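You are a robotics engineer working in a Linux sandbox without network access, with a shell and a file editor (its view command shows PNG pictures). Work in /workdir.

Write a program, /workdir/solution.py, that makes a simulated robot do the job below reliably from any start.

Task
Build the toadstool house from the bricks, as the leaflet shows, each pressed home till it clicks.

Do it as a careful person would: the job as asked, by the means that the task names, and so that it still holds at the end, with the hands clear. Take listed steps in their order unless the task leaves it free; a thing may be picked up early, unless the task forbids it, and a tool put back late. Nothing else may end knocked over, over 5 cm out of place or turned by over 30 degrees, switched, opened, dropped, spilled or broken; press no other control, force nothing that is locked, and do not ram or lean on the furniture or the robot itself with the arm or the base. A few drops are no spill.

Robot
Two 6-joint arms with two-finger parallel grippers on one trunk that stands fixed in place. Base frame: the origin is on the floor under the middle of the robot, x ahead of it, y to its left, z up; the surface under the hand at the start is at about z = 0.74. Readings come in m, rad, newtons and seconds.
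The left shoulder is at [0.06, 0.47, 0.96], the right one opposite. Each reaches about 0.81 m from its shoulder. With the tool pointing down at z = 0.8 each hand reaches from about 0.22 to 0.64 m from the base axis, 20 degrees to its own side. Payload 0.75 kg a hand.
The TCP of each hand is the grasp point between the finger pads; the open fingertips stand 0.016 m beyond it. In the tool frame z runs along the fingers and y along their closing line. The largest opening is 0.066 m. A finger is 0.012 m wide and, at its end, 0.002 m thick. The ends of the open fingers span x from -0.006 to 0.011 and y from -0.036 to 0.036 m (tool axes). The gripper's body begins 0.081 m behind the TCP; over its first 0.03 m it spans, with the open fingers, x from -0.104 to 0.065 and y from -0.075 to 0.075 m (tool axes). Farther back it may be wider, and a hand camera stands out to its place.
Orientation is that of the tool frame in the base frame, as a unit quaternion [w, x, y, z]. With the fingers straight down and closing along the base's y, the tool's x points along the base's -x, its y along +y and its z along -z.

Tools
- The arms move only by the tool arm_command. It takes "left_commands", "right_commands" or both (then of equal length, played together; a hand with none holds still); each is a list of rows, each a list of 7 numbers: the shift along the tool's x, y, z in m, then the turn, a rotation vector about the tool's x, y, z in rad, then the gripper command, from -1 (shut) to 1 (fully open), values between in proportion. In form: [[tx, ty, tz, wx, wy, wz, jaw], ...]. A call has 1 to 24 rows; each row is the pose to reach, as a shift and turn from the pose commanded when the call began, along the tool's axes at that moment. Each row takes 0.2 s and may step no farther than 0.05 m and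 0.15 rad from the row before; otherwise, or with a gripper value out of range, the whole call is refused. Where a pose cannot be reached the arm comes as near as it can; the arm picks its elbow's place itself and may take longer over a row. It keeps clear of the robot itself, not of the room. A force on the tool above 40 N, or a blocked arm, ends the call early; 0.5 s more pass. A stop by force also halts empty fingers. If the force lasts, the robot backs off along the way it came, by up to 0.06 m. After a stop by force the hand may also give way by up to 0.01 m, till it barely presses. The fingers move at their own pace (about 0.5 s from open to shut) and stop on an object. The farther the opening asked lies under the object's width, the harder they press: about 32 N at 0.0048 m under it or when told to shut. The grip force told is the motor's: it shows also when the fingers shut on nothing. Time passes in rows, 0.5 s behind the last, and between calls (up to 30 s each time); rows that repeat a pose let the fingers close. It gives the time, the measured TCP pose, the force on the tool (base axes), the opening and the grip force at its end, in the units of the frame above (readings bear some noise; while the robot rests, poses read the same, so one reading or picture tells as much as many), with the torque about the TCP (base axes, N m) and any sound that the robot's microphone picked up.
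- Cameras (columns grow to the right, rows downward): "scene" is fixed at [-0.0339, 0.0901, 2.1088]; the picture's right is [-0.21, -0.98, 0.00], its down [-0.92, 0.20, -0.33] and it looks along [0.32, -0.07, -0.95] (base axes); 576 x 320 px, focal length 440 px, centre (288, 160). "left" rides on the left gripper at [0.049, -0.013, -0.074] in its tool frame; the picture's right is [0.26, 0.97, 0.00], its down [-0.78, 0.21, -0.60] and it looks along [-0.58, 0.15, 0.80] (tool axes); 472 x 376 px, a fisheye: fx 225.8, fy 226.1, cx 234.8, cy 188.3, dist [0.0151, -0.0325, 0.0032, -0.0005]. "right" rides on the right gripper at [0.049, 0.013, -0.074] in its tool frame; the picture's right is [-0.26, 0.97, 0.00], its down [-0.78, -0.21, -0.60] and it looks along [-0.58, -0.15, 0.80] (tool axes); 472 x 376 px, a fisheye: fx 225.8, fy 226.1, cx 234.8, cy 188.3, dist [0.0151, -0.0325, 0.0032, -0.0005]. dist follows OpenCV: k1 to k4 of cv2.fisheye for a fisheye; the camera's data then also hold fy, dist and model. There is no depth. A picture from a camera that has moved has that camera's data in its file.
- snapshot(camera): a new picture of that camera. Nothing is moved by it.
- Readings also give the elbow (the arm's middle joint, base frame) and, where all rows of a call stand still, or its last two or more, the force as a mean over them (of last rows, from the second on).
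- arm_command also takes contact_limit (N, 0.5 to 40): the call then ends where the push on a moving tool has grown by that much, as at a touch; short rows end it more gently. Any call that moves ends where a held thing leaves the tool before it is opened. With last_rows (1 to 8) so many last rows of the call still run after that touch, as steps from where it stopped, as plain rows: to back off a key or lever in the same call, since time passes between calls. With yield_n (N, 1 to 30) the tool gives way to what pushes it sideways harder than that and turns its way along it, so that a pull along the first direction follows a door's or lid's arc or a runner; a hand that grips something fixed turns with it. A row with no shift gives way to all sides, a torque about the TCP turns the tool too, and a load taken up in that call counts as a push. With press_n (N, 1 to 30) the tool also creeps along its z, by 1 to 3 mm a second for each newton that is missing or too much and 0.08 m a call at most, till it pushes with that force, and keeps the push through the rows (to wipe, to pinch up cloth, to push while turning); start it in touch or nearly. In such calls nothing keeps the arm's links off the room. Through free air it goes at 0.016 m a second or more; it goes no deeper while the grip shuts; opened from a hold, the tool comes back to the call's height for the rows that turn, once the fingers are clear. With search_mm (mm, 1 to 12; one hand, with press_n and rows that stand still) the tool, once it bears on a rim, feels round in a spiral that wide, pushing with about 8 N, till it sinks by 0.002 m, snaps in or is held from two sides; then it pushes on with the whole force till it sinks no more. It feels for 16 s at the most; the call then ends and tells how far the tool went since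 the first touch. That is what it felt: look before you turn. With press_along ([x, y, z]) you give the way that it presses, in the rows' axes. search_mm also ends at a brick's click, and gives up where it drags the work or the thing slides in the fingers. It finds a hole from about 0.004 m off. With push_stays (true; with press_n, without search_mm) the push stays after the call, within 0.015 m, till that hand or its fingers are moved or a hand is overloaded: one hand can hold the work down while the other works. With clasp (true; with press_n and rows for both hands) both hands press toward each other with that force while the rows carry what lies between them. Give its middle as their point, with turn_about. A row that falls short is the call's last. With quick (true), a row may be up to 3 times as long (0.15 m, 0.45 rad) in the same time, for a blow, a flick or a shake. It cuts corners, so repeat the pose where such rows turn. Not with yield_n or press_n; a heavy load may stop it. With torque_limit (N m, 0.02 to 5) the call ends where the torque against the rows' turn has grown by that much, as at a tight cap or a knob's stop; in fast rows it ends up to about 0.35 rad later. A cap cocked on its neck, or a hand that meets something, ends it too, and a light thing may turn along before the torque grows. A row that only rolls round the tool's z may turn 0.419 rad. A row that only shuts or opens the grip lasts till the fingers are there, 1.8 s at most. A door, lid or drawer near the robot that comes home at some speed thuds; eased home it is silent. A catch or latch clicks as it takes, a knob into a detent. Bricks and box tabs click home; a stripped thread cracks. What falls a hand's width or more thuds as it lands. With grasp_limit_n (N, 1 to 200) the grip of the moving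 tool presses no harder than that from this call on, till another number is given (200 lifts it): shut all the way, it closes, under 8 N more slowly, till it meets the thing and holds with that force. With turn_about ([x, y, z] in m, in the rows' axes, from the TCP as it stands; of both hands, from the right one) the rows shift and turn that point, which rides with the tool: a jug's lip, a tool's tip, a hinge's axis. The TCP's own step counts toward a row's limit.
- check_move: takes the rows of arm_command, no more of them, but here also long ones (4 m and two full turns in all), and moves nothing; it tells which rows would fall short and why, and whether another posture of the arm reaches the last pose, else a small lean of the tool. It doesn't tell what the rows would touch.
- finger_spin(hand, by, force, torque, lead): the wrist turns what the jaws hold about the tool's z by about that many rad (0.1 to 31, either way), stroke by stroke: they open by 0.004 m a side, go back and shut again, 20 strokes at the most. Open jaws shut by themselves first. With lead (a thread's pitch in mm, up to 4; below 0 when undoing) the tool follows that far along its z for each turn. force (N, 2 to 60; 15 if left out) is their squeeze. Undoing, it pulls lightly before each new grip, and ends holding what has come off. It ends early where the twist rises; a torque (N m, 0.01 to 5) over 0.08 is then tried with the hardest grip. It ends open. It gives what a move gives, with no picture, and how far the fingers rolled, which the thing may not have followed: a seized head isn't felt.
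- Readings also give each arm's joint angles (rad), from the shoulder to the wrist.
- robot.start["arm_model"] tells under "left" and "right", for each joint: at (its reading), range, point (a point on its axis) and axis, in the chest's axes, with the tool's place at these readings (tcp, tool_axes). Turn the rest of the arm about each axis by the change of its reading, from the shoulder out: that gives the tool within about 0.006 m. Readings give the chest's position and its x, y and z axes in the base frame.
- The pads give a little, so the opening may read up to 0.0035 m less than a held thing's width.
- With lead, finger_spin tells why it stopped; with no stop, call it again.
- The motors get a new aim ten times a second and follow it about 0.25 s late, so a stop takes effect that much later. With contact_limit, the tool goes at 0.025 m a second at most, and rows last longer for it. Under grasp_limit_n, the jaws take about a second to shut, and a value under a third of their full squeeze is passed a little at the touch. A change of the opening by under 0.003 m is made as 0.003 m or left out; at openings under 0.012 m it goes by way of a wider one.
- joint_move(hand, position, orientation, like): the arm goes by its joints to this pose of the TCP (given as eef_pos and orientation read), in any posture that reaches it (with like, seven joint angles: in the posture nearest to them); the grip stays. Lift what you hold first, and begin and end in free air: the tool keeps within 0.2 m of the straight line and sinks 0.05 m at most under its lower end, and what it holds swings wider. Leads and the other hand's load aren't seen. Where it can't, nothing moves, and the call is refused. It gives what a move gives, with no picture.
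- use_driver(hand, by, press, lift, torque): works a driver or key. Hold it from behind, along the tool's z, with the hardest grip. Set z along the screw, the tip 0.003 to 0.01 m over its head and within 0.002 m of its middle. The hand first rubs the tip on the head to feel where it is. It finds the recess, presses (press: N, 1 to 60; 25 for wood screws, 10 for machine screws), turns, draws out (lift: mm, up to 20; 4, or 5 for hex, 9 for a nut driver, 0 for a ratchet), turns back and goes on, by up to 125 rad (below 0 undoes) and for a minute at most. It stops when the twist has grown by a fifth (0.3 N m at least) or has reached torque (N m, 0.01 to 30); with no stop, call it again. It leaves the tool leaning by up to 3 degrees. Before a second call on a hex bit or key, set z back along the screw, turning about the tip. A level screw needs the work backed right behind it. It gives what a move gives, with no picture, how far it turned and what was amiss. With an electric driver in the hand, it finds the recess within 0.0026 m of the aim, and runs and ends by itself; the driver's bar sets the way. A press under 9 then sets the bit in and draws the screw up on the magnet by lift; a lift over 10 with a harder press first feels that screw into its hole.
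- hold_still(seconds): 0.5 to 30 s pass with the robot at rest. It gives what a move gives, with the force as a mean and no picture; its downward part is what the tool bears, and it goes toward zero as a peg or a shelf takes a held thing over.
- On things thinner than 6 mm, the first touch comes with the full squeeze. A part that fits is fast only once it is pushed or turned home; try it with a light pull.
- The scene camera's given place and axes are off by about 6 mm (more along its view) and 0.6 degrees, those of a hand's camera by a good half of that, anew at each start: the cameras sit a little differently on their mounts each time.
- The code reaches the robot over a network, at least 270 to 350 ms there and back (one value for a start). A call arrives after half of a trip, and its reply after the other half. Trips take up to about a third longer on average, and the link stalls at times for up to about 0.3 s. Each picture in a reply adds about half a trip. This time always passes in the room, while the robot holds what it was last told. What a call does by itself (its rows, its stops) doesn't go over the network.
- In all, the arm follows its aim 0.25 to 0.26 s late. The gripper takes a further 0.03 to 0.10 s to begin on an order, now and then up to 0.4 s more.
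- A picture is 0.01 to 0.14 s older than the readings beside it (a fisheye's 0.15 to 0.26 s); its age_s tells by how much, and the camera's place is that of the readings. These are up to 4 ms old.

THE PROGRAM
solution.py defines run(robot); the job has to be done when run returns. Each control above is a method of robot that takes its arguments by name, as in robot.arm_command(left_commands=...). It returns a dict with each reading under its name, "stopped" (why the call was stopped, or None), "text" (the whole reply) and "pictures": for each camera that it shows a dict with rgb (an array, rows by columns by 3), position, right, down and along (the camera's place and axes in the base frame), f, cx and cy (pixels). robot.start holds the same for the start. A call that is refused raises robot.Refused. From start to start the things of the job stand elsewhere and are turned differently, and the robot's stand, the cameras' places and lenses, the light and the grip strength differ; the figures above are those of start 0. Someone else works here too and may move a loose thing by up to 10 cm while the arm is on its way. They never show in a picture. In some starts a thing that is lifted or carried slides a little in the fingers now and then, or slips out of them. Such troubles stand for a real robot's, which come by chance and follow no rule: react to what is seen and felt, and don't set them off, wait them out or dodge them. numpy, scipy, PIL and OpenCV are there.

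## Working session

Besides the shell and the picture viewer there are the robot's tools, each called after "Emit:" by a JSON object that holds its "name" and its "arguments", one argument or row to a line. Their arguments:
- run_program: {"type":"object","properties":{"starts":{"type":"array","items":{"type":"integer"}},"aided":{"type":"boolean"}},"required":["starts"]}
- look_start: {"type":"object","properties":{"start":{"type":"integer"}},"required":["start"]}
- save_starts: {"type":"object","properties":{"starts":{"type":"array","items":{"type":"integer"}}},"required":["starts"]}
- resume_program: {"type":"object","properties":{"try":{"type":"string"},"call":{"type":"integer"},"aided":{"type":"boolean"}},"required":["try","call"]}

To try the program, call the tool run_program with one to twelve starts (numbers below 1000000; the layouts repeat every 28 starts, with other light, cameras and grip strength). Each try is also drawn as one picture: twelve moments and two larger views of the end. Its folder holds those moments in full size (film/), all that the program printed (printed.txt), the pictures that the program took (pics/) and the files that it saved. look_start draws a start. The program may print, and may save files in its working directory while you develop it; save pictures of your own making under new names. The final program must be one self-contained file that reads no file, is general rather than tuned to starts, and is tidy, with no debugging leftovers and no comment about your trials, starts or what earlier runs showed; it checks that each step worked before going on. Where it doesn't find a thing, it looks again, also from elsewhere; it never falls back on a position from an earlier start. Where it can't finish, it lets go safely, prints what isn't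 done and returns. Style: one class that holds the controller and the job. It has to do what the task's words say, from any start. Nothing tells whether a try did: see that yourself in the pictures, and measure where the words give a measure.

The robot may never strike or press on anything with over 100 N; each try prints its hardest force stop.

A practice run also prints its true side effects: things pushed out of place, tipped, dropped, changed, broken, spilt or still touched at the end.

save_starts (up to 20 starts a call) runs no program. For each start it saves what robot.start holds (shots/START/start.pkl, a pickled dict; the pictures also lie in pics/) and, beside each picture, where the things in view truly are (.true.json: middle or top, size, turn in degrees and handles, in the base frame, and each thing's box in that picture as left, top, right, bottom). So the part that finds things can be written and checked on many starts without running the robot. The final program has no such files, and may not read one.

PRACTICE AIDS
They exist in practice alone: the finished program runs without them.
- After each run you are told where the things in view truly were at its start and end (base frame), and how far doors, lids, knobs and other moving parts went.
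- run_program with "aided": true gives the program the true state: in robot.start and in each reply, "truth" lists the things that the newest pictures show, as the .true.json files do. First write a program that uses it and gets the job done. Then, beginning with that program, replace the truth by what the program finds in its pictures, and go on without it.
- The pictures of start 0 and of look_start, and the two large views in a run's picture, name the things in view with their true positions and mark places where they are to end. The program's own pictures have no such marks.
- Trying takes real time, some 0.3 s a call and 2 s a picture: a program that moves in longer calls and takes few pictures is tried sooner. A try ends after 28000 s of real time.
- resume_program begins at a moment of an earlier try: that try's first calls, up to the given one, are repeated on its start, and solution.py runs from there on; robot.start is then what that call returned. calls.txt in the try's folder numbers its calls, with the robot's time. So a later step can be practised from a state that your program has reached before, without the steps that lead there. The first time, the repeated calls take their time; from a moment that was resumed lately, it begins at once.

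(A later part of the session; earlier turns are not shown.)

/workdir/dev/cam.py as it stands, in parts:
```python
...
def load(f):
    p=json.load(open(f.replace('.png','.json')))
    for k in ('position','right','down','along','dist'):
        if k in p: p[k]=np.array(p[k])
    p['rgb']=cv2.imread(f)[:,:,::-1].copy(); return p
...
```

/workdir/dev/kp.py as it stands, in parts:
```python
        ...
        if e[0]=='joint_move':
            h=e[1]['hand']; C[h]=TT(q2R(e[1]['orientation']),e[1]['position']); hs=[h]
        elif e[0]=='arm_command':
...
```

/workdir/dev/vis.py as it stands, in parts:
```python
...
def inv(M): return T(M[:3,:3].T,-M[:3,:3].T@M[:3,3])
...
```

View /workdir/pics/m.png

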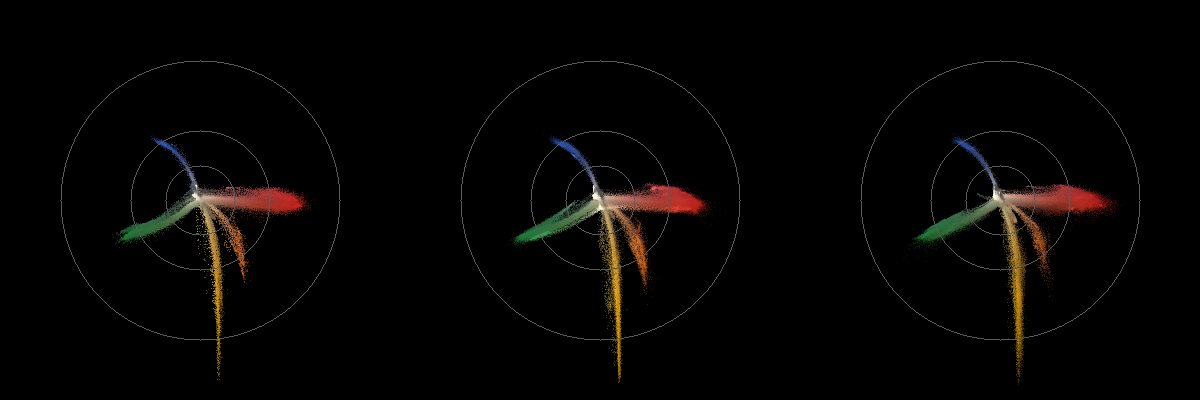

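```bash
cd /workdir; mkdir -p src; cat > src/a_geometry.py <<'E'
"""Builds the toadstool house of the leaflet from toy bricks with two arms and their cameras."""
from types import SimpleNamespace as Record

import cv2
import numpy as np
from scipy.spatial.transform import Rotation

TABLE = 0.74
PITCH, BRICK_H, PLATE_H = 0.016, 0.0192, 0.0064
STUD_H, STUD_R, HOLE_R = 0.0042, 0.0047, 0.0030
UP = np.array([0.0, 0.0, 1.0])
DOWN = np.diag([-1.0, 1.0, -1.0])


# ---------------------------------------------------------------- rigid motions

def turn(vector):
    return Rotation.from_rotvec(vector).as_matrix()


def turn_of(matrix):
    return Rotation.from_matrix(matrix[:3, :3]).as_rotvec()


def rot_y(angle):
    c, s = np.cos(angle), np.sin(angle)
    return np.array([[c, 0, s], [0, 1, 0], [-s, 0, c]])


def rot_z(angle):
    c, s = np.cos(angle), np.sin(angle)
    return np.array([[c, -s, 0], [s, c, 0], [0, 0, 1]])


def pose(rotation=np.eye(3), place=(0, 0, 0)):
    result = np.eye(4)
    result[:3, :3], result[:3, 3] = rotation, place
    return result


def shift(x=0.0, y=0.0, z=0.0):
    return pose(place=(x, y, z))


def on_table(xy, yaw):
    return pose(rot_z(yaw), (xy[0], xy[1], TABLE))


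def inverse(frame):
    return pose(frame[:3, :3].T, -frame[:3, :3].T @ frame[:3, 3])


def apply(frame, points):
    return np.asarray(points) @ frame[:3, :3].T + frame[:3, 3]


def yaw_of(frame):
    return np.arctan2(frame[1, 0], frame[0, 0])


def gap(a, b):
    """The shift and turn that take frame b to frame a, in the axes that both are given in."""
    return np.r_[a[:3, 3] - b[:3, 3], turn_of(a[:3, :3] @ b[:3, :3].T)]


def nudged(frame, step):
    return pose(turn(step[3:]) @ frame[:3, :3], frame[:3, 3] + step[:3])


def grid(*axes):
    return np.stack(np.meshgrid(*axes, indexing="ij"), -1).reshape(-1, len(axes))


def span(half, step):
    return np.arange(-np.floor(half / step + 1e-6), np.floor(half / step + 1e-6) + 1) * step


norm = np.linalg.norm
E
cat > src/b_shapes.py <<'E'


# ---------------------------------------------------------------- the bricks' shapes

EDGE, STUD, HOLE = 0, 1, 2


def make_shape(columns, rows, height, form="box"):
    """A brick about the middle of its foot: convex solids, edge samples and skin samples."""
    a, b, h = columns * PITCH / 2 - 1e-4, rows * PITCH / 2 - 1e-4, height
    studs = grid(np.arange(columns) - (columns - 1) / 2, np.arange(rows) - (rows - 1) / 2, [0]) * PITCH + h * UP
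    edges, solids = [], []

    def line(p, q):
        p, q = np.array(p), np.array(q)
        count = max(1, int(norm(q - p) / 0.0025))
        edges.extend(np.r_[p + (q - p) * (i + 0.5) / count, (q - p) / norm(q - p), EDGE] for i in range(count))

    def circle(centre, radius, count, role):
        for t in (np.arange(count) + 0.5) * 2 * np.pi / count:
            edges.append(np.r_[centre + radius * np.array([np.cos(t), np.sin(t), 0]), -np.sin(t), np.cos(t), 0, role])

    profile = [(-a, 0), (a, 0), (a, h), (-a, h)]
    if form == "slope":
        profile, studs = [(-a, 0), (a, 0), (a, 0.0034), (0, h), (-a, h)], studs[studs[:, 0] < 0]
    prisms, sides = [profile], list(zip(profile, profile[1:] + profile[:1]))
    if form == "arch":
        c = a - PITCH
        prisms = [[(x0, z), (x1, z), (x1, h), (x0, h)] for x0, x1, z in ((-a, -c, 0), (c, a, 0), (-c, c, 0.0128))]
        sides = sides[1:] + [((-a, 0), (-c, 0)), ((c, 0), (a, 0))]
    if form == "round":
        t = np.arange(16) * np.pi / 8
        solids.append(np.r_[np.c_[np.cos(t), np.sin(t), 0 * t, 0 * t - 0.985 * a], [[0, 0, -1, 0], [0, 0, 1, -h]]])
        for z in (0, h):
            circle(z * UP, a, 40, EDGE)
    else:
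        for (x0, z0), (x1, z1) in sides:
            for y in (-b, b):
                line((x0, y, z0), (x1, y, z1))
        for x, z in profile:
            line((x, -b, z), (x, b, z))
        for prism in prisms:
            planes = [[0, 1, 0, -b], [0, -1, 0, -b]]
            for (x0, z0), (x1, z1) in zip(prism, prism[1:] + prism[:1]):
                n = np.array([z1 - z0, x0 - x1]) / np.hypot(z1 - z0, x0 - x1)
                planes.append([n[0], 0, n[1], -n @ (x0, z0)])
            solids.append(np.array(planes))
    for stud in studs:
        circle(stud + STUD_H * UP, STUD_R, 10, STUD)
        circle(stud + STUD_H * UP, HOLE_R, 10, HOLE)
    inner = grid(span(a - 0.002, 0.0045), span(b - 0.002, 0.0045), np.arange(0.002, h, 0.005))
    inner = inner[np.any([(inner @ s[:, :3].T + s[:, 3]).max(1) < -0.001 for s in solids], 0)]
    ring = grid(span(a + 0.006, 0.003), span(b + 0.006, 0.003), [0.002, h])
    beyond = norm(ring[:, :2], axis=1) - a if form == "round" else (np.abs(ring[:, :2]) - (a, b)).max(1)
    return Record(half=np.array([a, b]), height=h, studs=studs, solids=solids, edges=np.array(edges), inner=inner,
                  ring=ring[(beyond > 0.0015) & (beyond < 0.0055)],
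                  period={"slope": 2 * np.pi}.get(form, np.pi / 2 if columns == rows else np.pi))


SHAPES = {"base": make_shape(8, 6, PLATE_H), "2x2": make_shape(2, 2, BRICK_H), "2x4": make_shape(4, 2, BRICK_H),
          "flat": make_shape(4, 2, PLATE_H), "slope": make_shape(2, 2, BRICK_H, "slope"),
          "arch": make_shape(6, 2, BRICK_H, "arch"), "round": make_shape(2, 2, BRICK_H, "round")}


def hides(shape, frame, points, eye, through=False):
    """Which points the shape hides from the eye; with through, which sight lines meet it at all."""
    points, eye = apply(inverse(frame), points), apply(inverse(frame), eye)
    way = eye - points
    first = -9.0 if through else 0.0
    hidden = np.zeros(len(points), bool)
    for planes in shape.solids:
        rate = way @ planes[:, :3].T
        rate[np.abs(rate) < 1e-12] = 1e-12
        t = -(points @ planes[:, :3].T + planes[:, 3] + (-0.001 if through else 0.0002)) / rate
        hidden |= np.where(rate < 0, t, first).max(1).clip(first) < np.where(rate > 0, t, 1).min(1)
    for part in (0.15, 0.55, 0.95):
        t = (shape.height + STUD_H * part - points[:, 2]) / np.where(np.abs(way[:, 2]) < 1e-9, 1e-9, way[:, 2])
        at = points[:, :2] + t[:, None] * way[:, :2]
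        near = (t > first) & (t < 1) & (np.abs(at) < shape.half + 0.001).all(1)
        hidden[near] |= (norm(at[near, None] - shape.studs[:, :2], axis=2) < STUD_R + 0.0004).any(1)
    return hidden
E
cat > src/c_vision.py <<'E'


# ---------------------------------------------------------------- pictures

HUES = {"red": (0, 26), "orange": (-49, 20), "yellow": (-86, 17), "green": (-153, 35), "blue": (122, 35)}
COLOURS = list(HUES) + ["white"]


def given_pose(picture):
    u, _, v = np.linalg.svd(np.stack([picture["right"], picture["down"], picture["along"]], 1))
    return pose(u @ v, picture["position"])


def project(view, points):
    lens, local = view.lens, apply(inverse(view.pose), points)
    if "dist" not in lens:
        return local[..., :2] / local[..., 2:] * lens["f"] + (lens["cx"], lens["cy"])
    radius = np.hypot(local[..., 0], local[..., 1]) + 1e-12
    angle = np.arctan2(radius, local[..., 2])
    scale = angle * np.polyval(np.r_[lens["dist"][::-1], 1], np.minimum(angle, 1.5) ** 2) / radius
    return local[..., :2] * scale[..., None] * (lens["f"], lens["fy"]) + (lens["cx"], lens["cy"])


def unproject(view, pixels, height):
    """Where the sight lines of the pixels meet the level plane at this height."""
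    lens = view.lens
    flat = (np.asarray(pixels, float) - (lens["cx"], lens["cy"])) / (lens["f"], lens.get("fy", lens["f"]))
    way = np.concatenate([flat, np.ones_like(flat[..., :1])], -1)
    if "dist" in lens:
        angle = radius = norm(flat, axis=-1, keepdims=True) + 1e-12
        for _ in range(5):
            angle = np.minimum(radius / np.polyval(np.r_[lens["dist"][::-1], 1], angle ** 2), 1.5)
        way = np.concatenate([flat / radius * np.sin(angle), np.cos(angle)], -1)
    way = way @ view.pose[:3, :3].T
    return view.pose[:3, 3] + way * (height - view.pose[2, 3]) / np.minimum(way[..., 2:], -1e-3)


def lookup(layer, pixels):
    rows = np.clip(pixels[..., 1] + 0.5, 0, layer.shape[0] - 1).astype(int)
    return layer[rows, np.clip(pixels[..., 0] + 0.5, 0, layer.shape[1] - 1).astype(int)]


def make_view(picture, camera=None):
    """A picture with its camera's pose, the parts of it that the robot covers, and its colour and edge layers."""
    view = Record(lens=picture, pose=given_pose(picture) if camera is None else camera)
    image = view.image = cv2.GaussianBlur(picture["rgb"].astype(np.float32), (0, 0), 0.7)
    top, low = image.max(2), image.min(2)
    pixels = grid(np.arange(image.shape[1], step=4), np.arange(image.shape[0], step=4))
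    floor = unproject(view, pixels, TABLE)
    plain = lookup((low > 70) & (low > 0.5 * top), pixels)
    work = plain & (np.abs(floor[:, :2] - (0.43, 0.03)) < (0.17, 0.5)).all(1)
    table = view.table = np.median(lookup(image, pixels[work if work.sum() > 200 else plain | ~plain.any()]), 0) + 1
    dark = (top < min(105, 0.52 * table.max())) & (top - low < 14 + 0.15 * top)
    dark = cv2.morphologyEx(dark.astype(np.uint8), cv2.MORPH_OPEN, np.ones((3, 3), np.uint8))
    _, labels, stats, _ = cv2.connectedComponentsWithStats(dark)
    robot = (stats[:, 4] > 600)[labels] & (labels > 0)
    view.clear = cv2.dilate(robot.astype(np.uint8), np.ones((7, 7), np.uint8)) == 0
    view.clear[:3] = view.clear[-3:] = view.clear[:, :3] = view.clear[:, -3:] = False
    logs = np.log(image / table + 0.06)
    redness, blueness = logs[..., 0] - logs[..., 1], logs[..., 2] - logs[..., 1]
    chroma, hue = np.hypot(redness, blueness), np.degrees(np.arctan2(blueness, redness))
    strong = np.clip((chroma - 0.3) / 0.25, 0, 1)
    layers = [strong * (np.abs((hue - middle + 180) % 360 - 180) < half) for middle, half in HUES.values()]
    view.pale = (0.9 * blueness - 0.4 * redness) * (1 - strong)
    layers.append(np.clip(view.pale / 0.11, 0, 1))
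    view.colours = np.stack(layers, 2).astype(np.float32)
    gx, gy = (cv2.Sobel(image, cv2.CV_32F, *order) / 8 for order in ((1, 0), (0, 1)))
    power = (gx * gx + gy * gy).sum(2, keepdims=True)
    view.grain = np.stack([(gx * gx - gy * gy).sum(2), 2 * (gx * gy).sum(2)], 2) / (power + 5.0 ** 2)
    return view


def unhidden(view, points, solids, through=False):
    keep = np.ones(len(points), bool)
    for kind, frame in solids:
        keep[keep] = ~hides(SHAPES[kind], frame, points[keep], view.pose[:3, 3], through)
    return keep


def visible_edges(view, parts, frame, others, masked=True):
    """Rows of point, direction and role, in the frame's axes, of the parts' edges that the camera can see."""
    edges = np.vstack([np.c_[apply(p.pose, e[:, :3]), e[:, 3:6] @ p.pose[:3, :3].T, e[:, 6]]
                       for p in parts for e in [SHAPES[p.kind].edges]])
    if masked:
        edges = edges[lookup(view.clear, project(view, apply(frame, edges[:, :3])))]
    return edges[unhidden(view, apply(frame, edges[:, :3]), [(p.kind, frame @ p.pose) for p in parts] + list(others))]


def across(view, frame, edges):
    """The edge samples in the room and in the picture, and their normals there (inward on a circle)."""
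    points = apply(frame, edges[:, :3])
    pixels = project(view, points)
    along = project(view, points + 1e-4 * edges[:, 3:6] @ frame[:3, :3].T) - pixels
    return points, pixels, along[:, ::-1] * (1, -1) / (norm(along, axis=1, keepdims=True) + 1e-12)


def edge_offsets(view, pixels, normals, roles, reach):
    """How far along its normal each sample's edge lies in the picture, and how much to trust that."""
    steps = span(reach + 0.5, 0.5)
    at = (pixels[:, None] + steps[:, None] * normals[:, None]).astype(np.float32)
    profile = cv2.remap(view.image, at[..., 0], at[..., 1], cv2.INTER_LINEAR, borderMode=cv2.BORDER_REPLICATE)
    slope, steps = profile[:, 2:] - profile[:, :-2], steps[1:-1]
    signed = slope.sum(2) / np.sqrt(3) * np.where(roles == HOLE, -1, 1)[:, None]
    power = np.where(roles[:, None] == EDGE, norm(slope, axis=2), signed.clip(0))
    left, middle, right = power[:, :-2], power[:, 1:-1], power[:, 2:]
    merit = ((middle >= left) & (middle > right)) * np.sqrt(middle) * np.exp(-0.72 * (steps[1:-1] / reach) ** 2)
    best = (np.arange(len(pixels)), merit.argmax(1))
    left, middle, right = left[best], middle[best], right[best]
    offsets = steps[1:-1][best[1]] + 0.25 * (left - right) / np.minimum(left - 2 * middle + right, -1e-6)
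    return offsets.clip(-reach, reach), (merit[best] > 0) * middle ** 2 / (middle ** 2 + 8.0 ** 2)


def fit_edges(view, edges_at, frame, spread, reaches=(4, 3, 2, 2, 1.5)):
    """Moves the frame till its edges lie on those of the picture; spread is its doubt along and about its axes."""
    start, edges = frame, None
    axes = np.kron(np.eye(2), start[:3, :3])
    prior = axes @ np.diag(np.asarray(spread, float) ** -2) @ axes.T
    for index, reach in enumerate(reaches):
        edges = edges_at(frame) if index % 2 == 0 else edges
        if len(edges) < 12:
            return Record(pose=start, match=0.0, count=0, information=np.zeros((6, 6)))
        points, pixels, normals = across(view, frame, edges)
        offsets, trust = edge_offsets(view, pixels, normals, edges[:, 6], reach)
        rates = np.stack([((project(view, points + 1e-5 * d) - pixels) * normals).sum(1) * 1e5 for d in np.eye(3)], 1)
        rates = np.c_[rates, np.cross(points - frame[:3, 3], rates)]
        step = np.zeros(6)
        for power in (1, 1, 2, 2):
            weights = trust / (1 + ((offsets - rates @ step) / (0.25 * reach)) ** 2) ** power
            information = rates.T @ (rates * weights[:, None])
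            step = np.linalg.solve(information + prior, rates.T @ (weights * offsets) - prior @ gap(frame, start))
        frame = nudged(frame, step)
    match = float(np.mean(trust * (np.abs(offsets - rates @ step) < 0.8)))
    return Record(pose=frame, match=match, count=len(edges), information=information)


def colour_samples(view, parts, frame, others):
    """Points, in the frame's axes, that should show a part's colour (weight above 0) or should not (below 0)."""
    points, colours, weights = [], [], []
    solids = [(p.kind, frame @ p.pose) for p in parts]
    for index, part in enumerate(parts):
        shape = SHAPES[part.kind]
        rest = solids[:index] + solids[index + 1:] + list(others)
        inner, ring = apply(part.pose, shape.inner), apply(part.pose, shape.ring)
        inner = inner[unhidden(view, apply(frame, inner), rest)]
        ring = ring[unhidden(view, apply(frame, ring), solids + list(others), through=True)]
        for chosen, sign in ((inner, 1.0), (ring, -1.0)):
            points.append(chosen)
            colours += [COLOURS.index(part.colour)] * len(chosen)
            weights += [sign] * len(chosen)
    return np.vstack(points), np.array(colours, int), np.array(weights)


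def colour_score(view, samples, frame, moves):
    """For each shift of the frame: the share of right colour within the outline, less that just outside it."""
    points, colours, signs = samples
    pixels = project(view, apply(frame, points) + moves[:, None])
    shown = np.take_along_axis(lookup(view.colours, pixels), colours[None, :, None], 2)[..., 0]
    clear = lookup(view.clear, pixels)
    inside, outside = (((shown * clear) @ side) / np.maximum(clear @ side, 0.35 * side.sum() + 1)
                       for side in (1.0 * (signs > 0), 1.0 * (signs < 0)))
    return inside - outside


def thinned(count, most):
    return np.random.default_rng(0).permutation(count)[:most]


def search(view, parts, guess, reach, yaws, others=(), keep=2):
    """The likeliest frames within reach of the guess, turned by any of the yaws, by colour and run of the edges."""
    step = max(0.002, reach / 12)
    moves = grid(span(reach, step), span(reach, step), [0])
    blur = 0.5 * step * view.lens["f"] / norm(guess[:3, 3] - view.pose[:3, 3])
    grain = cv2.GaussianBlur(view.grain * view.clear[..., None], (0, 0), max(blur, 0.5))
    found = []
    for yaw in yaws:
        frame = pose(rot_z(yaw) @ guess[:3, :3], guess[:3, 3])
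        edges = visible_edges(view, parts, frame, others, masked=False)
        points, _, normals = across(view, frame, edges[thinned(len(edges), 260)])
        doubled = np.c_[normals[:, 0] ** 2 - normals[:, 1] ** 2, 2 * normals.prod(1)]
        score = (lookup(grain, project(view, points + moves[:, None])) * doubled).sum(2).mean(1)
        samples = colour_samples(view, parts, frame, others)
        score += 0.6 * colour_score(view, [s[thinned(len(s), 260)] for s in samples], frame, moves)
        found += [(score[i], moves[i], yaw) for i in np.argsort(-score)[:12]]
    best = []
    for _, move, yaw in sorted(found, key=lambda entry: -entry[0]):
        if len(best) < keep and all(norm(move - m) > 3 * step or abs(yaw - y) > 0.4 for m, y in best):
            best.append((move, yaw))
    return [pose(rot_z(yaw) @ guess[:3, :3], guess[:3, 3] + move) for move, yaw in best]


def locate(view, parts, guesses, spread, others=(), masked=True):
    """The best fit of the parts from any of the guesses; its merit joins the edges' and the colours' match."""
    def edges_at(frame):
        return visible_edges(view, parts, frame, others, masked)

    fits = [fit_edges(view, edges_at, guess, spread, (5, 4, 3, 3, 2, 2, 1.5)) for guess in guesses]
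    for fit in fits:
        fit.colour = colour_score(view, colour_samples(view, parts, fit.pose, others), fit.pose, np.zeros((1, 3)))[0]
        fit.merit = fit.match + 0.5 * fit.colour
    return max(fits, key=lambda fit: fit.merit)


def part(kind, colour, frame=np.eye(4)):
    return Record(kind=kind, colour=colour, pose=frame)
E
cat > dev/lib.py <<'E'
import glob,pickle,json,time,sys
for _f in sorted(glob.glob('/workdir/src/[a-z]_*.py')): exec(compile(open(_f).read(),_f,'exec'))
np.set_printoptions(precision=1,suppress=True,linewidth=200)
def overlay(view,items,z=2,box=None,text=''):
    im=cv2.resize(view.lens['rgb'][:,:,::-1],None,fx=z,fy=z,interpolation=cv2.INTER_CUBIC).copy()
    for it in items:
        parts,frame=it[:2]; others=it[2] if len(it)>2 else (); masked=it[3] if len(it)>3 else True
        e=visible_edges(view,parts,frame,others,masked)
        if len(e)==0: continue
        P,uv,n=across(view,frame,e); off,tr=edge_offsets(view,uv,n,e[:,6],1.5)
        for q,o,t in zip(uv,off,tr):
            q=((q+0.5)*z-0.5).round().astype(int); cv2.circle(im,tuple(map(int,q)),1 if z>2 else 0,(255,255,0) if abs(o)<0.8 and t>0.3 else (255,0,255),-1)
    if box is not None: im=im[max(0,int(box[1]))*z:int(box[3])*z,max(0,int(box[0]))*z:int(box[2])*z].copy()
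    if text: cv2.putText(im,text,(2,12),0,0.42,(0,0,0),3); cv2.putText(im,text,(2,12),0,0.42,(0,255,255),1)
    return im
def sheet(ims,f,cols=4):
    h=max(i.shape[0] for i in ims); w=max(i.shape[1] for i in ims); W=np.zeros((h*((len(ims)+cols-1)//cols),w*cols,3),np.uint8)
    for k,i in enumerate(ims): W[k//cols*h:k//cols*h+i.shape[0],k%cols*w:k%cols*w+i.shape[1]]=i
    cv2.imwrite(f,W)
def show(M): return str(M[:3,3]*1e3)+' '+str(np.degrees(turn_of(M)))
KIND={'base plate':'base','two-by-two brick':'2x2','two-by-four brick':'2x4','building plate':'flat','sloped':'slope','arch':'arch','round':'round'}
def kind_of(t): return t['name'].split()[0],[v for k,v in KIND.items() if k in t['name']][0]
E
cat > dev/t1.py <<'E'
exec(open('dev/lib.py').read())
L=pickle.load(open('runs/008_start16/log.pkl','rb')); P=[e for e in L if e[0]=='pic']
ims=[]
v=make_view(P[0][3]); t=time.time(); pl=[part('base','green')]
g=search(v,pl,on_table((0.321,-0.119),np.radians(-150)),0.03,np.radians([-8,-4,0,4,8])); f=locate(v,pl,g,[.02]*3+[.2]*3); print(show(f.pose),f.match,f.colour,time.time()-t); ims.append(overlay(v,[(pl,f.pose)]))
for i in (1,2):
  v=make_view(P[i][3])
  for k in ('2x2','slope','arch'):
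    t=time.time(); pl=[part(k,'white')]
    g=search(v,pl,on_table((0.457,-0.309),0),0.024,np.arange(0,SHAPES[k].period,np.radians(10))); f=locate(v,pl,g,[.02]*3+[.1]*3); print(k,show(f.pose),f.match,f.colour,time.time()-t)
    if k=='2x2': ims.append(overlay(v,[(pl,f.pose)]))
ims.append(cv2.resize((v.colours[...,5]*255*v.clear).astype(np.uint8)[...,None].repeat(3,2),None,fx=2,fy=2))
sheet(ims,'pics/m.png',2)
E
python3 dev/t1.py
```

```text
[ 328.7 -103.   741.1] [   5.5   -2.4 -147.6] 0.8904081843937158 1.0 0.1943681240081787
2x2 [ 458.3 -296.8  742.6] [-3.2 -3.2 42.9] 0.857263671277914 0.6486504394273258 0.20978164672851562
slope [ 458.3 -296.8  742.4] [   3.4   -4.2 -137.3] 0.6915294187544452 0.7135072733109552 0.7491075992584229
arch [ 480.7 -319.7  744. ] [ -5.4  -0.4 133.4] 0.46617458020103714 0.3673651279853086 0.5185513496398926
2x2 [ 457.5 -296.2  740.8] [-3.1 -3.  43.3] 0.791478094317008 0.43191309692586666 0.21498370170593262
slope [ 456.9 -295.8  740.8] [   2.5   -1.7 -135.7] 0.6487905448201244 0.5155141901928036 0.7679140567779541
arch [ 479.5 -318.4  741.5] [ -3.2  -1.3 134.2] 0.5259030062430338 0.3613985309951335 0.5177028179168701
```

View /workdir/pics/m.png

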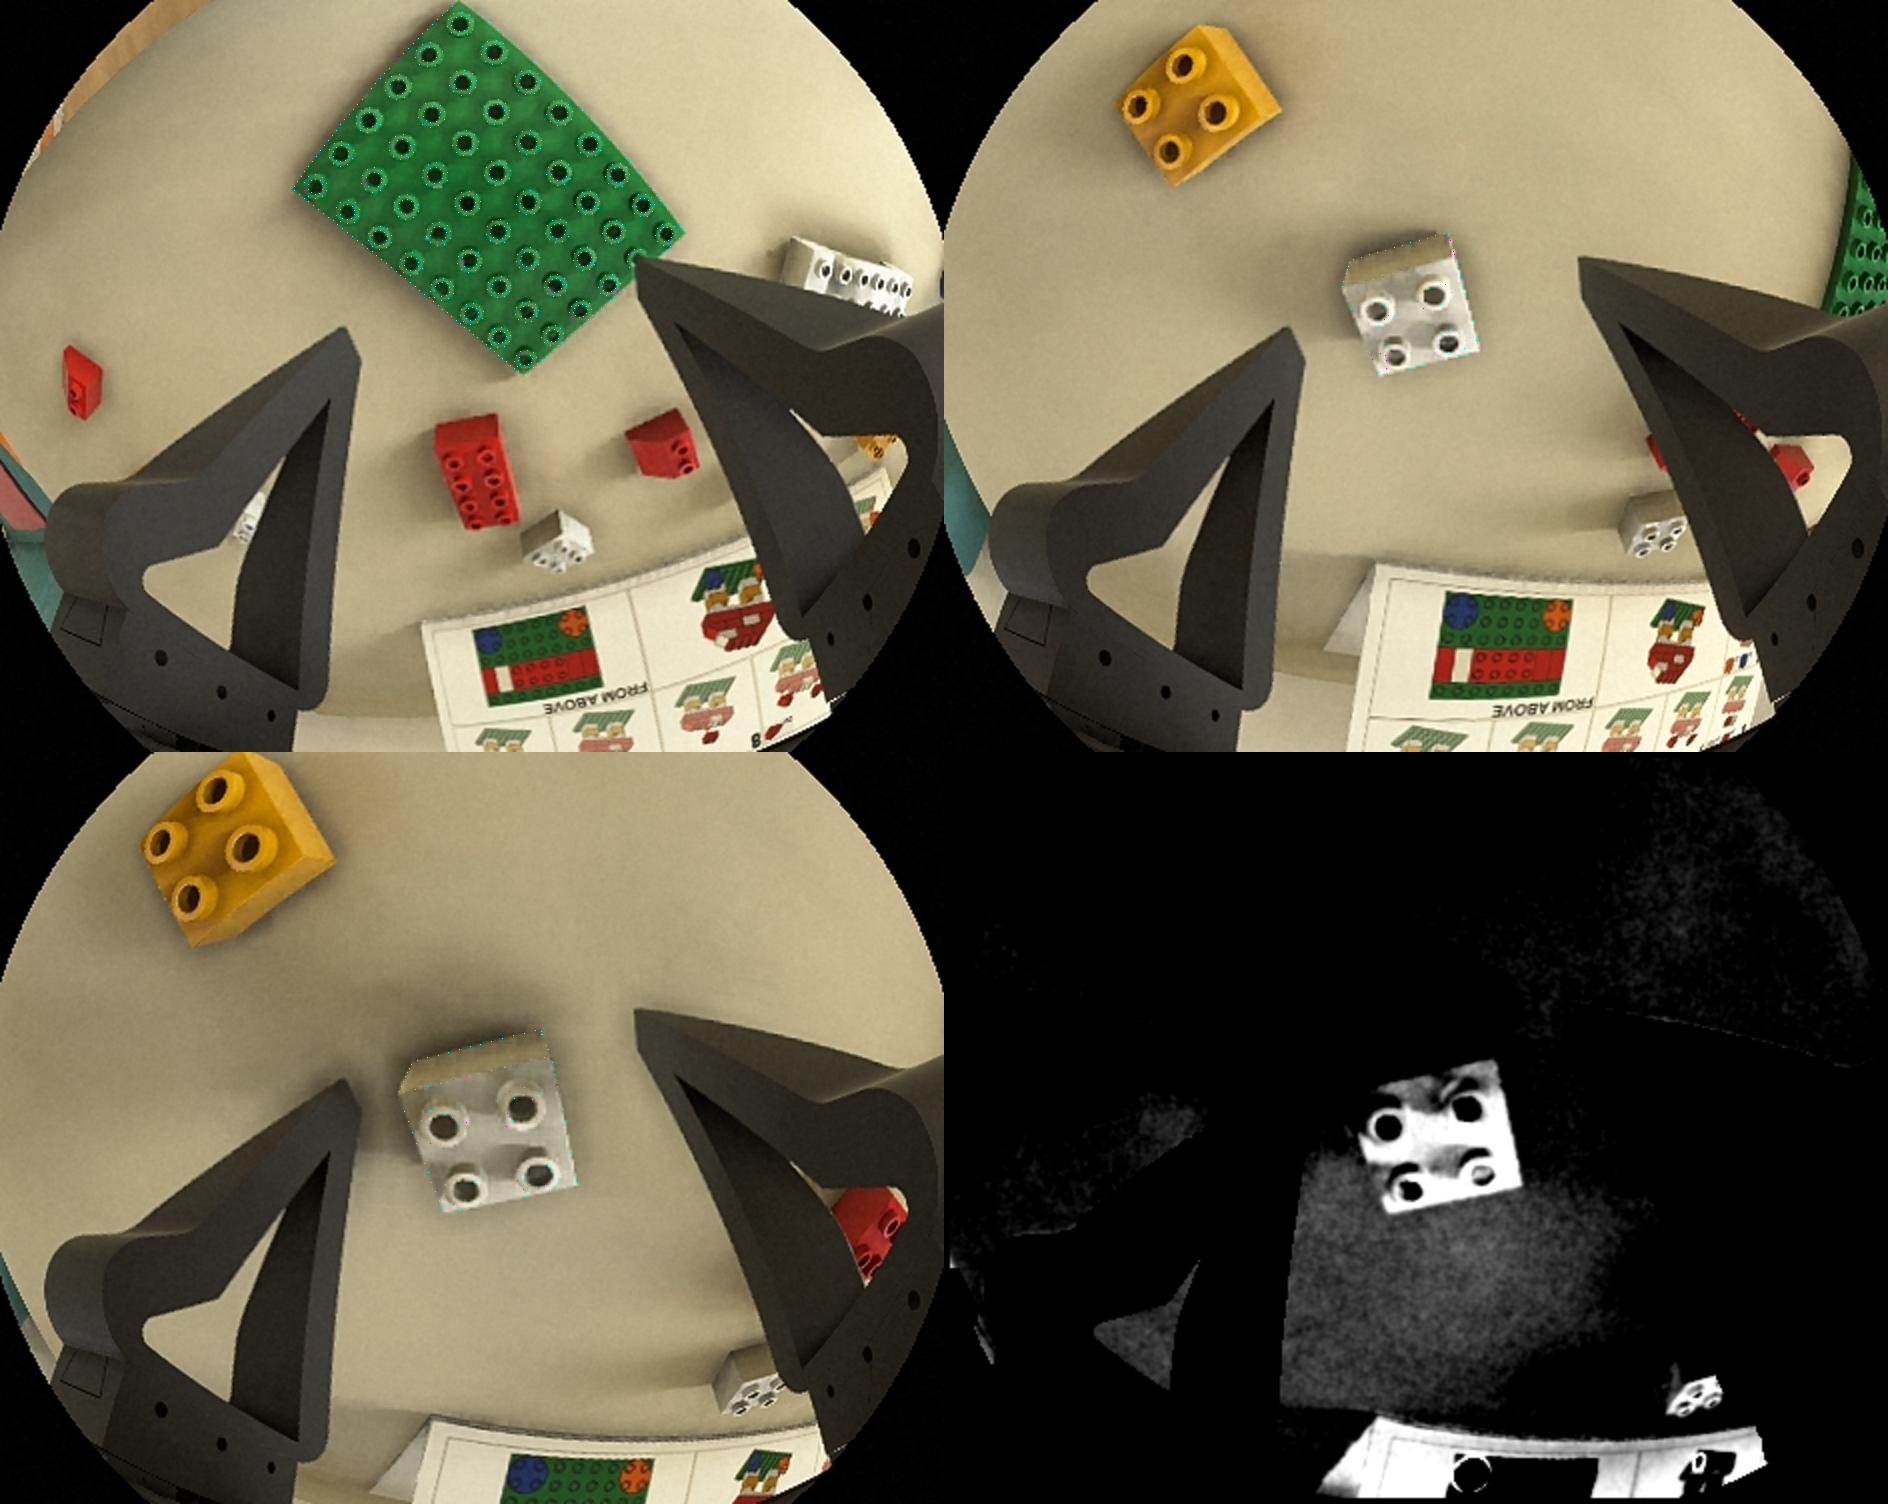

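```bash
cd /workdir; cat > src/d_arm.py <<'E'


# ---------------------------------------------------------------- the arms

SIDE = {"left": 1, "right": -1}
SHOULDER = {hand: np.array([0.06, 0.47 * side, 0.96]) for hand, side in SIDE.items()}
UPPER_ARM, FOREARM, HAND = np.array([0.0595, 0, 0.3]), 0.3, 0.1997
JOINT_LOW = np.array([-3.05, -1.815, 0.035, -3.05, -1.83, -3.05])
JOINT_HIGH = np.array([3.05, 1.2217, 3.1, 3.05, 2.199, 3.05])


def chain(hand, q):
    """The tool's frame at the joint angles (waist, shoulder, elbow, roll, wrist, spin), and its Jacobian."""
    waist = rot_z(q[0])
    elbow = SHOULDER[hand] + waist @ rot_y(q[1]) @ UPPER_ARM
    forearm = waist @ rot_y(q[1] + q[2])
    wrist = elbow + FOREARM * forearm[:, 2]
    rolled = forearm @ rot_z(q[3])
    tool = rolled @ rot_y(q[4]) @ rot_z(q[5])
    tip = wrist + HAND * tool[:, 2]
    axes = np.array([UP, waist[:, 1], waist[:, 1], forearm[:, 2], rolled[:, 1], tool[:, 2]])
    levers = tip - np.array([SHOULDER[hand], SHOULDER[hand], elbow, wrist, wrist, wrist])
    return pose(tool, tip), np.c_[np.cross(axes, levers), axes].T


def joints_for(hand, tool):
    """The joint angles, elbow up, for this frame of the tool; out of reach, the elbow's is out of range."""
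    wrist = tool[:3, 3] - HAND * tool[:3, 2] - SHOULDER[hand]
    upper, crank = norm(UPPER_ARM), np.arctan2(UPPER_ARM[0], UPPER_ARM[2])
    cosine = (wrist @ wrist - upper ** 2 - FOREARM ** 2) / (2 * upper * FOREARM)
    bend, waist = np.arccos(np.clip(cosine, -1, 1)), np.arctan2(wrist[1], wrist[0])
    rise = np.arctan2(norm(wrist[:2]), wrist[2]) - np.arctan2(FOREARM * np.sin(bend), upper + FOREARM * np.cos(bend))
    rest = (rot_z(waist) @ rot_y(rise + bend)).T @ tool[:3, :3]
    return np.array([waist, rise - crank, bend + crank if cosine < 1 else -1.0, np.arctan2(rest[1, 2], rest[0, 2]),
                     np.arccos(np.clip(rest[2, 2], -1, 1)), np.arctan2(rest[2, 1], -rest[2, 0])])


def joint_margin(hand, tool):
    """How far, in rad, the joints stay from their ends, from a stretched elbow and from a straight wrist."""
    q = joints_for(hand, tool)
    return min((q - JOINT_LOW).min(), (JOINT_HIGH - q).min(), q[2] - 0.4, q[4] - 0.15, 1.3 - abs(q[3]))


def reading_pose(reading, hand):
    rotation = Rotation.from_quat(np.roll(reading[hand + "_orientation"], -1)).as_matrix()
    return pose(rotation, reading[hand + "_eef_pos"])


# The open fingers' tips in the tool's frame: the outline that the hand's camera sees of each.
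FINGERTIP = np.array([[10.9, 43.6, 1], [9.05, 33, 16], [-1.25, 33, 16], [-6.6, 34.4, 1]]) / 1000


def camera_mount(picture, tool):
    """The camera's frame in the tool's, corrected by where the open fingertips show in its picture."""
    view, edges = make_view(picture), []
    for side in (-1, 1):
        corners = (FINGERTIP * (1, side, 1))[::side]
        edges += [np.r_[a + (b - a) * t, (b - a) / norm(b - a), STUD]
                  for a, b in zip(corners, corners[1:]) for t in np.linspace(0.15, 0.85, 8)]
    edges = np.array(edges)
    moves = grid(span(0.009, 0.001), span(0.009, 0.001), span(0.008, 0.002))
    normals = across(view, tool, edges)[2]
    pixels = project(view, apply(tool, edges[:, :3] + moves[:, None]))
    brightness = view.image.max(2)
    contrast = (lookup(brightness, pixels + 2 * normals) - lookup(brightness, pixels - 2 * normals)).clip(-30, 50)
    start = tool @ shift(*moves[contrast.mean(1).argmax()])
    seen = fit_edges(view, lambda _: edges, start, [0.006] * 3 + [1e-5] * 3, (3, 2.5, 2, 2)).pose
    return inverse(seen) @ view.pose
E
cat > dev/t2.py <<'E'
exec(open('dev/lib.py').read())
L=pickle.load(open('runs/006_start14/log.pkl','rb')); S=pickle.load(open('shots/14/start.pkl','rb'))
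tr=[t for t in json.load(open('shots/14/pics/000_scene.true.json'))['things'] if 'base' in t['name']][0]; print(tr)
Mp=on_table(tr['centre'],np.radians(tr['yaw'])); pl=[part('base','green')]
mount={h:camera_mount(S['pictures'][h],reading_pose(S,h)) for h in SIDE}
for h in SIDE: print(h,mount[h][:3,3]*1e3)
out=[]
for e in L:
    if e[0]!='pic' or e[2]=='scene': continue
    h=e[2]; Tt=reading_pose(e[4],h); v=make_view(e[3],Tt@mount[h])
    f=locate(v,pl,search(v,pl,Mp,0.03,np.radians([-6,-3,0,3,6])),[.02]*3+[.2]*3)
    print(h,show(Tt),np.round(gap(f.pose,Mp)*[1e3,1e3,1e3,57.3,57.3,57.3],1),'%.2f %d'%(f.match,f.count),np.sqrt(np.diag(np.linalg.pinv(f.information)))*1e3)
    out.append((h,Tt,f.pose,f.information,f.match))
pickle.dump((Mp,out),open('dev/cal14.pkl','wb'))
A=[pickle.load(open(f'shots/{s}/start.pkl','rb')) for s in (0,7,13,21)]
for a in A: print(a['chest position'],[np.round(j['point'],4) for j in a['arm_model']['left']['joints'][:2]] if 'joints' in a['arm_model']['left'] else a['arm_model']['left'].keys())
E
python3 dev/t2.py
```

```text
{'name': 'green base plate', 'centre': [0.446, 0.036, 0.745], 'size': [0.128, 0.096, 0.011], 'yaw': -90.0, 'tilt': 0, 'foot_top_z': [0.74, 0.751], 'box': [261, 143, 315, 183]}
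left [ 43.3 -10.  -67. ]
right [ 58.1  19.3 -65.8]
right [401.6 -10.4 959.5] [-61.7 169.    0.2] [-9.3  1.6 -6.6 -0.7 -1.2  1.1] 0.55 1230 [ 0.3  0.2  0.7  8.9 10.   3.1]
right [414.6  -0.3 901.2] [  72.9 -164.6   -0.2] [-10.4   0.4  -5.6  -0.3  -1.    1.1] 0.71 1193 [0.2 0.1 0.4 5.8 6.8 2.2]
right [424.2   9.  847.5] [-77.  162.1   0.4] [-12.   -1.1  -6.1  -0.4  -1.    1.3] 0.78 1144 [0.1 0.1 0.2 3.9 4.8 1.6]
right [424.7   9.4 828.5] [-97.4 151.2   0. ] [-11.1  -4.6  -6.7  -0.2  -1.2   1.3] 0.79 1185 [0.1 0.1 0.2 3.1 3.7 1.3]
right [423.8   8.3 796.2] [ 139.1 -113.1    0. ] [ -5.3 -10.5  -6.7  -0.   -1.    1.4] 0.85 942 [0.1 0.1 0.1 2.4 3.6 1.3]
right [425.5   9.5 799.3] [154.4 -92.3   0. ] [ -0.8 -11.7  -6.7  -0.1  -1.    1.4] 0.87 918 [0.1 0.1 0.1 2.7 3.7 1.2]
right [427.   10.3 798.1] [-102.3  147.7   -0.2] [-11.2  -4.9  -6.6  -0.   -1.2   1.6] 0.81 1155 [0.1 0.1 0.1 2.4 2.9 1.1]
right [429.8  13.9 811.8] [-31.3 175.9   1.4] [-12.3   6.7  -7.7  -0.4  -1.4   1.4] 0.82 1030 [0.1 0.1 0.2 3.4 3.2 1.4]
right [429.2  14.6 811. ] [-54.1 170.1   1.6] [-12.9   3.5  -6.8  -0.2  -1.5   1.4] 0.81 1004 [0.1 0.1 0.2 3.4 3.7 1.5]
left [420.   65.7 949.4] [ 73.9 164.    0.7] [  8.9 -11.9 -14.5  -1.3  -0.3  -1.9] 0.66 1224 [ 0.2  0.1  0.6  8.8 10.   2.6]
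left [424.5  59.6 865.1] [ -73.6 -163.7   -0.2] [  9.1  -9.5 -14.7  -1.6  -0.5  -1.9] 0.74 1100 [0.1 0.1 0.3 5.3 6.3 1.9]
left [433.2  50.  799.9] [ 73.8 164.2  -0.2] [ 6.4 -5.6 -1.6 -1.1 -2.8 -4. ] 0.15 953 [ 0.2  0.2  0.3  7.3 10.   3.2]
left [431.6  53.7 793.1] [  -3.2 -179.6   -0.9] [ 6.1 -2.1 -1.8  1.1  0.5  0.3] 0.14 936 [0.2 0.1 0.3 9.  6.8 3.2]
left [432.5  51.5 796.9] [  64.3 -167.9   -0.5] [ 3.3  5.8 -2.3  1.1 -0.1 -1.9] 0.14 980 [ 0.1  0.2  0.3  6.9 10.5  2.3]
left [446.7  35.5 823. ] [-144.3  107.4   -0.7] [-4.2  2.4 -5.9  1.2 -5.4 -2.9] 0.31 1109 [0.1 0.1 0.4 6.8 7.3 2.3]
left [443.6  39.1 808.2] [-161.1   80.1    1.1] [-10.7  -7.7  -0.7  -1.   -1.2  -1.7] 0.18 1123 [0.1 0.1 0.3 5.7 7.4 1.8]
left [445.3  40.9 808. ] [161.3 -79.5  -1.4] [-8.3  2.6 -2.8  4.4 -4.3 -0.9] 0.23 1103 [0.1 0.1 0.3 6.5 6.9 2.5]
left [428.7  51.5 796. ] [ -74.5 -163.5   -0. ] [ 3.2 -8.1 -1.1 -0.4 -0.2 -6.1] 0.12 903 [ 0.2  0.2  0.4  7.5 10.5  3.5]
[-0.0, -0.0001, 0.96] dict_keys(['at', 'range', 'point', 'axis', 'slides', 'tcp', 'tool_axes'])
[-0.0001, 0.0, 0.9601] dict_keys(['at', 'range', 'point', 'axis', 'slides', 'tcp', 'tool_axes'])
[-0.0001, -0.0001, 0.9601] dict_keys(['at', 'range', 'point', 'axis', 'slides', 'tcp', 'tool_axes'])
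[-0.0003, -0.0002, 0.96] dict_keys(['at', 'range', 'point', 'axis', 'slides', 'tcp', 'tool_axes'])
```

```bash
cd /workdir; cat > dev/cls1.py <<'E'


# Each arm's unknown errors: joint offsets, sag with reach, a shift and turn of the tool, and a local rest.
ARM_DOUBT = np.r_[[0.02, 0.03, 0.03, 0.03, 0.03, 0.03], [0.03] * 2, [0.002] * 3, [0.007] * 3, [0.0007] * 3, [0.003] * 3]
LOCAL = slice(14, 20)
LAG_MIDDLE, LAG_HALF = np.array([0, -2.5, 2.5, 0, -3.5, 0]) / 1000, np.array([2.7, 13.5, 8.5, 3.5, 4.5, 4.5]) / 1000

def true_tool(hand, q, errors):
    reach = norm(chain(hand, q)[0][:2, 3] - SHOULDER[hand][:2]) - 0.5
    tool = chain(hand, q + errors[:6] + reach * np.r_[0, errors[6:8], 0, 0, 0])[0]
    return nudged(tool @ nudged(np.eye(4), errors[8:14]), errors[LOCAL])


class Builder:
    def __init__(self, robot):
        self.robot, self.reading = robot, robot.start
        self.log = []
        self.arms = {}
        count = len(ARM_DOUBT)
        self.state, self.doubt = np.zeros(2 * count), np.diag(np.tile(ARM_DOUBT, 2) ** 2)
        for index, hand in enumerate(SIDE):
            q = self.joints(hand)
            self.arms[hand] = Record(aim=q + LAG_MIDDLE, lags=np.array([LAG_MIDDLE - LAG_HALF, LAG_MIDDLE + LAG_HALF]), jaw=1.0, seen_at=q,
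                                     slots=np.arange(count) + index * count,
                                     mount=camera_mount(robot.start["pictures"][hand], reading_pose(robot.start, hand)) if hand in robot.start["pictures"] else None)

    def call(self, name, **k):
        reply = getattr(self.robot, name)(**k)
        if "time_s" in reply:
            self.reading = reply
        self.log.append((name, k, {a: b for a, b in reply.items() if a != "pictures"}))
        return reply

    def joints(self, hand):
        return joints_for(hand, reading_pose(self.reading, hand))

    def tool(self, hand):
        return true_tool(hand, self.joints(hand), self.state[self.arms[hand].slots])

    def joints_to(self, hand, target):
        errors, plain = self.state[self.arms[hand].slots], target
        for _ in range(3):
            plain = nudged(plain, gap(target, true_tool(hand, joints_for(hand, plain), errors)))
        return joints_for(hand, plain)

    def send(self, hand, aims, jaw=None, **options):
        arm = self.arms[hand]
        arm.jaw = arm.jaw if jaw is None else jaw
        for first in range(0, len(aims), 24):
            base = inverse(chain(hand, arm.aim)[0])
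            steps = [base @ chain(hand, q)[0] for q in aims[first:first + 24]]
            rows = [[*map(float, np.r_[s[:3, 3], turn_of(s)]), float(arm.jaw)] for s in steps]
            reply = self.call("arm_command", **{hand + "_commands": rows}, **options)
            arm.aim = self.joints(hand) if reply["stopped"] else aims[first:first + 24][-1]
            if reply["stopped"]:
                break
        return reply

    def move(self, hand, *targets, jaw=None, speed=0.035, quiet=False, **options):
        arm, start = self.arms[hand], self.joints(hand)
        path = [start]
        for target in targets:
            a, b = path[-1], self.joints_to(hand, target)
            p, q = chain(hand, a)[0][:3, 3], chain(hand, b)[0][:3, 3]
            path += [joints_for(hand, pose(chain(hand, a + (b - a) * t)[0][:3, :3], p + (q - p) * t)) for t in np.linspace(0, 1, 13)[1:]]
        frames = [chain(hand, q)[0] for q in path]
        steps = np.array([gap(b, a) for a, b in zip(frames, frames[1:])])
        clock = np.r_[0, np.cumsum(np.maximum(norm(steps[:, :3], axis=1) / speed, norm(steps[:, 3:], axis=1) / 0.125) + 1e-9)]
        times = [clock[-1]]
        for pace in (0.1, 0.3, 0.6, *[1] * 200):
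            if times[-1] > pace:
                times.append(times[-1] - pace)
        path = np.array([np.interp(times[::-1], clock, joint) for joint in np.transpose(path)]).T
        lag, aims, last = np.clip(arm.aim - start, *arm.lags), [], start
        way = np.zeros(6)
        for q in path:
            moved = np.abs(q - last) > 0.0007
            way = np.where(moved, np.sign(q - last), way)
            lag, last = np.where(moved, np.where(way > 0, arm.lags[1], arm.lags[0]), lag), np.where(moved, q, last)
            aims.append(q + lag)
        reply = self.send(hand, aims, jaw, **options)
        end = self.joints(hand)
        self.log.append(("mv", hand, start, path, way, arm.aim.copy(), end, arm.lags.copy(), bool(options) or bool(reply["stopped"])))
        if not quiet: print(len(self.log), hand, "move", len(aims), "err", gap(self.tool(hand), targets[-1]) * U, "lag", (arm.aim - end) * 1e3, way.astype(int), reply["stopped"] or "")
        return reply

    def look(self, hand):
        arm, q = self.arms[hand], self.joints(hand)
        reply = self.call("snapshot", camera=hand)
        self.truth = reply.get("truth")
        kept = np.exp(-norm((q - arm.seen_at) * (1, 1, 1, 1, 1, 0.3)) / 0.5)
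        local, arm.seen_at = arm.slots[LOCAL], q
        self.state[local] *= kept
        self.doubt[local] *= kept
        self.doubt[:, local] *= kept
        self.doubt[local, local] += (1 - kept ** 2) * ARM_DOUBT[LOCAL] ** 2 + (0.15 * ARM_DOUBT[LOCAL]) ** 2
        view = make_view(reply["pictures"][hand], self.tool(hand) @ arm.mount)
        view.hand = hand
        self.log.append(("pic", "", hand, reply["pictures"][hand], {a: b for a, b in self.reading.items() if a != "pictures"}, self.truth, view.pose.copy()))
        return view

    def new_thing(self, parts, xy, yaw):
        thing = Record(parts=parts, slots=len(self.state) + np.arange(3))
        self.state, self.doubt = np.r_[self.state, xy[0], xy[1], yaw], np.pad(self.doubt, (0, 3))
        self.loosen(thing)
        return thing

    def loosen(self, thing, by=0.03):
        self.doubt[thing.slots, thing.slots] += np.array([by, by, 20 * by]) ** 2

    def place_of(self, thing):
        return on_table(self.state[thing.slots[:2]], self.state[thing.slots[2]])

    def fuse(self, view, thing, fit):
        arm, q = self.arms[view.hand], self.joints(view.hand)
        relative = inverse(view.pose) @ fit.pose
        noise = 4 * np.linalg.inv(fit.information + np.eye(6)) + np.diag(np.array([1e-4] * 3 + [1e-3] * 3) ** 2)
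        prior = self.state.copy()
        for it in range(2):
            errors = self.state[arm.slots]
            seen = true_tool(view.hand, q, errors) @ arm.mount @ relative
            rates = np.zeros((6, len(prior)))
            rates[:, arm.slots] = np.transpose([gap(true_tool(view.hand, q, errors + 1e-5 * d) @ arm.mount @ relative, seen) * -1e5 for d in np.eye(len(errors))])
            rates[[0, 1, 5], thing.slots] = 1
            surprise = gap(seen, self.place_of(thing)) + rates @ (self.state - prior)
            spread = rates @ self.doubt @ rates.T + noise
            gain = np.linalg.solve(spread, rates @ self.doubt).T
            self.state = prior + gain @ surprise
            if it == 0: self.inn = surprise, surprise @ np.linalg.solve(spread, surprise)
        self.doubt = self.doubt - gain @ spread @ gain.T
        view.pose = self.tool(view.hand) @ arm.mount
U=np.array([1e3]*3+[57.3]*3)
E
cat > dev/t3.py <<'E'
exec(open('dev/lib.py').read()); exec(open('dev/cls1.py').read())
L=pickle.load(open('runs/006_start14/log.pkl','rb')); S=pickle.load(open('shots/14/start.pkl','rb'))
class R:
    start=S
    def snapshot(s,camera): return {'pictures':{camera:s.p}}
r=R(); b=Builder(r); pl=[part('base','green')]; th=b.new_thing(pl,(0.446,0.036),-np.pi/2)
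for e in L:
    if e[0]!='pic' or e[2]=='scene': continue
    h=e[2]; b.reading=e[4]; r.p=e[3]; v=b.look(h)
    f=locate(v,pl,search(v,pl,b.place_of(th),0.03,np.radians([-6,-3,0,3,6])),[.02]*3+[.2]*3); b.fuse(v,th,f)
    print(h,b.inn[0]*U,'chi %.1f'%b.inn[1],'%.2f'%f.match,b.state[th.slots]*[1e3,1e3,57.3])
for h in SIDE: print(b.state[b.arms[h].slots]*1e3); print(np.sqrt(np.diag(b.doubt))[b.arms[h].slots]*1e3)
E
python3 dev/t3.py
```

```text
right [-9.3  1.6 -6.6 -0.7 -1.2  1.1] chi 1.0 0.55 [432.7  39.9 -88.9]
right [ 0.1 -1.3  0.9  0.4 -0.4 -0.1] chi 2.3 0.71 [432.7  35.8 -89.6]
right [-17.5   5.   -0.   -0.   -0.    6. ] chi 0.0 0.00 [432.7  35.8 -89.6]
right [ 0.4 -4.8 -0.6  0.1 -0.5  0.1] chi 11.1 0.79 [433.2  31.4 -90.3]
right [ 5.3 -5.2 -0.1  0.   0.  -0. ] chi 29.7 0.85 [435.3  38.1 -87.2]
right [ 1.5 -0.6 -0.  -0.   0.1 -0. ] chi 8.0 0.87 [436.2  39.9 -87.6]
right [-1.2  1.1  0.3  0.1 -0.3  0.2] chi 5.7 0.81 [439.4  38.6 -88.1]
right [ 0.1  0.8 -1.1 -0.4 -0.5 -0.1] chi 4.1 0.82 [441.5  38.5 -88.5]
right [ 0.1  0.4  0.6  0.1 -0.3 -0. ] chi 2.7 0.81 [441.5  38.3 -88.5]
left [ 13.4 -14.2 -14.5  -1.3  -0.3  -3.3] chi 4.9 0.66 [450.2  32.2 -90.3]
left [ 1.9 -0.3 -0.4 -1.  -0.3 -0.2] chi 4.3 0.74 [449.9  32.5 -90.3]
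left [ 0.6 -0.9  0.7 -0.6 -0.5 -0.2] chi 5.8 0.83 [450.7  31.9 -90.5]
left [ 0.1  7.4  0.2 -0.6 -0.3  0. ] chi 21.6 0.82 [444.4  36.7 -89.8]
left [-1.9  1.4 -0.2 -0.4 -0.2 -0.1] chi 7.3 0.88 [442.8  38.  -89.9]
left [-0.6 -0.6  1.4 -0.5 -0.8 -0. ] chi 4.8 0.84 [442.   38.6 -90.1]
left [-0.8  0.  -0.5 -0.1 -0.2  0.1] chi 3.1 0.85 [441.7  38.8 -90. ]
left [-0.2 -0.1 -0.2 -0.   0.  -0. ] chi 0.7 0.87 [441.7  38.8 -90. ]
left [ 0.5 -0.9 -1.  -0.2 -0.2 -0.1] chi 2.4 0.80 [441.4  39.  -90. ]
[ -1.  -26.3   5.7   6.3  36.8 -31.8  37.2  31.    9.3  -4.9  -3.2  -5.3  -3.3  -2.1  -0.1   0.4   0.5   0.7   0.1   0.8]
[ 3.   9.8 16.3  2.9  8.4 16.  25.8 28.2  0.4  0.4  1.8  2.6  2.5  6.8  0.5  0.5  0.5  2.7  2.8  2.4]
[  0.6 -19.2  16.3  18.    8.2  24.    5.6  11.3 -11.1  -8.3  -0.9  -1.6   2.7   1.2   0.2  -0.7   0.1  -1.3   0.6  -0.5]
[ 3.9 11.1 20.4  4.1 10.8 16.3 26.7 28.3  0.5  0.5  1.9  3.7  4.   6.8  0.5  0.5  0.5  2.8  2.8  2.4]
```

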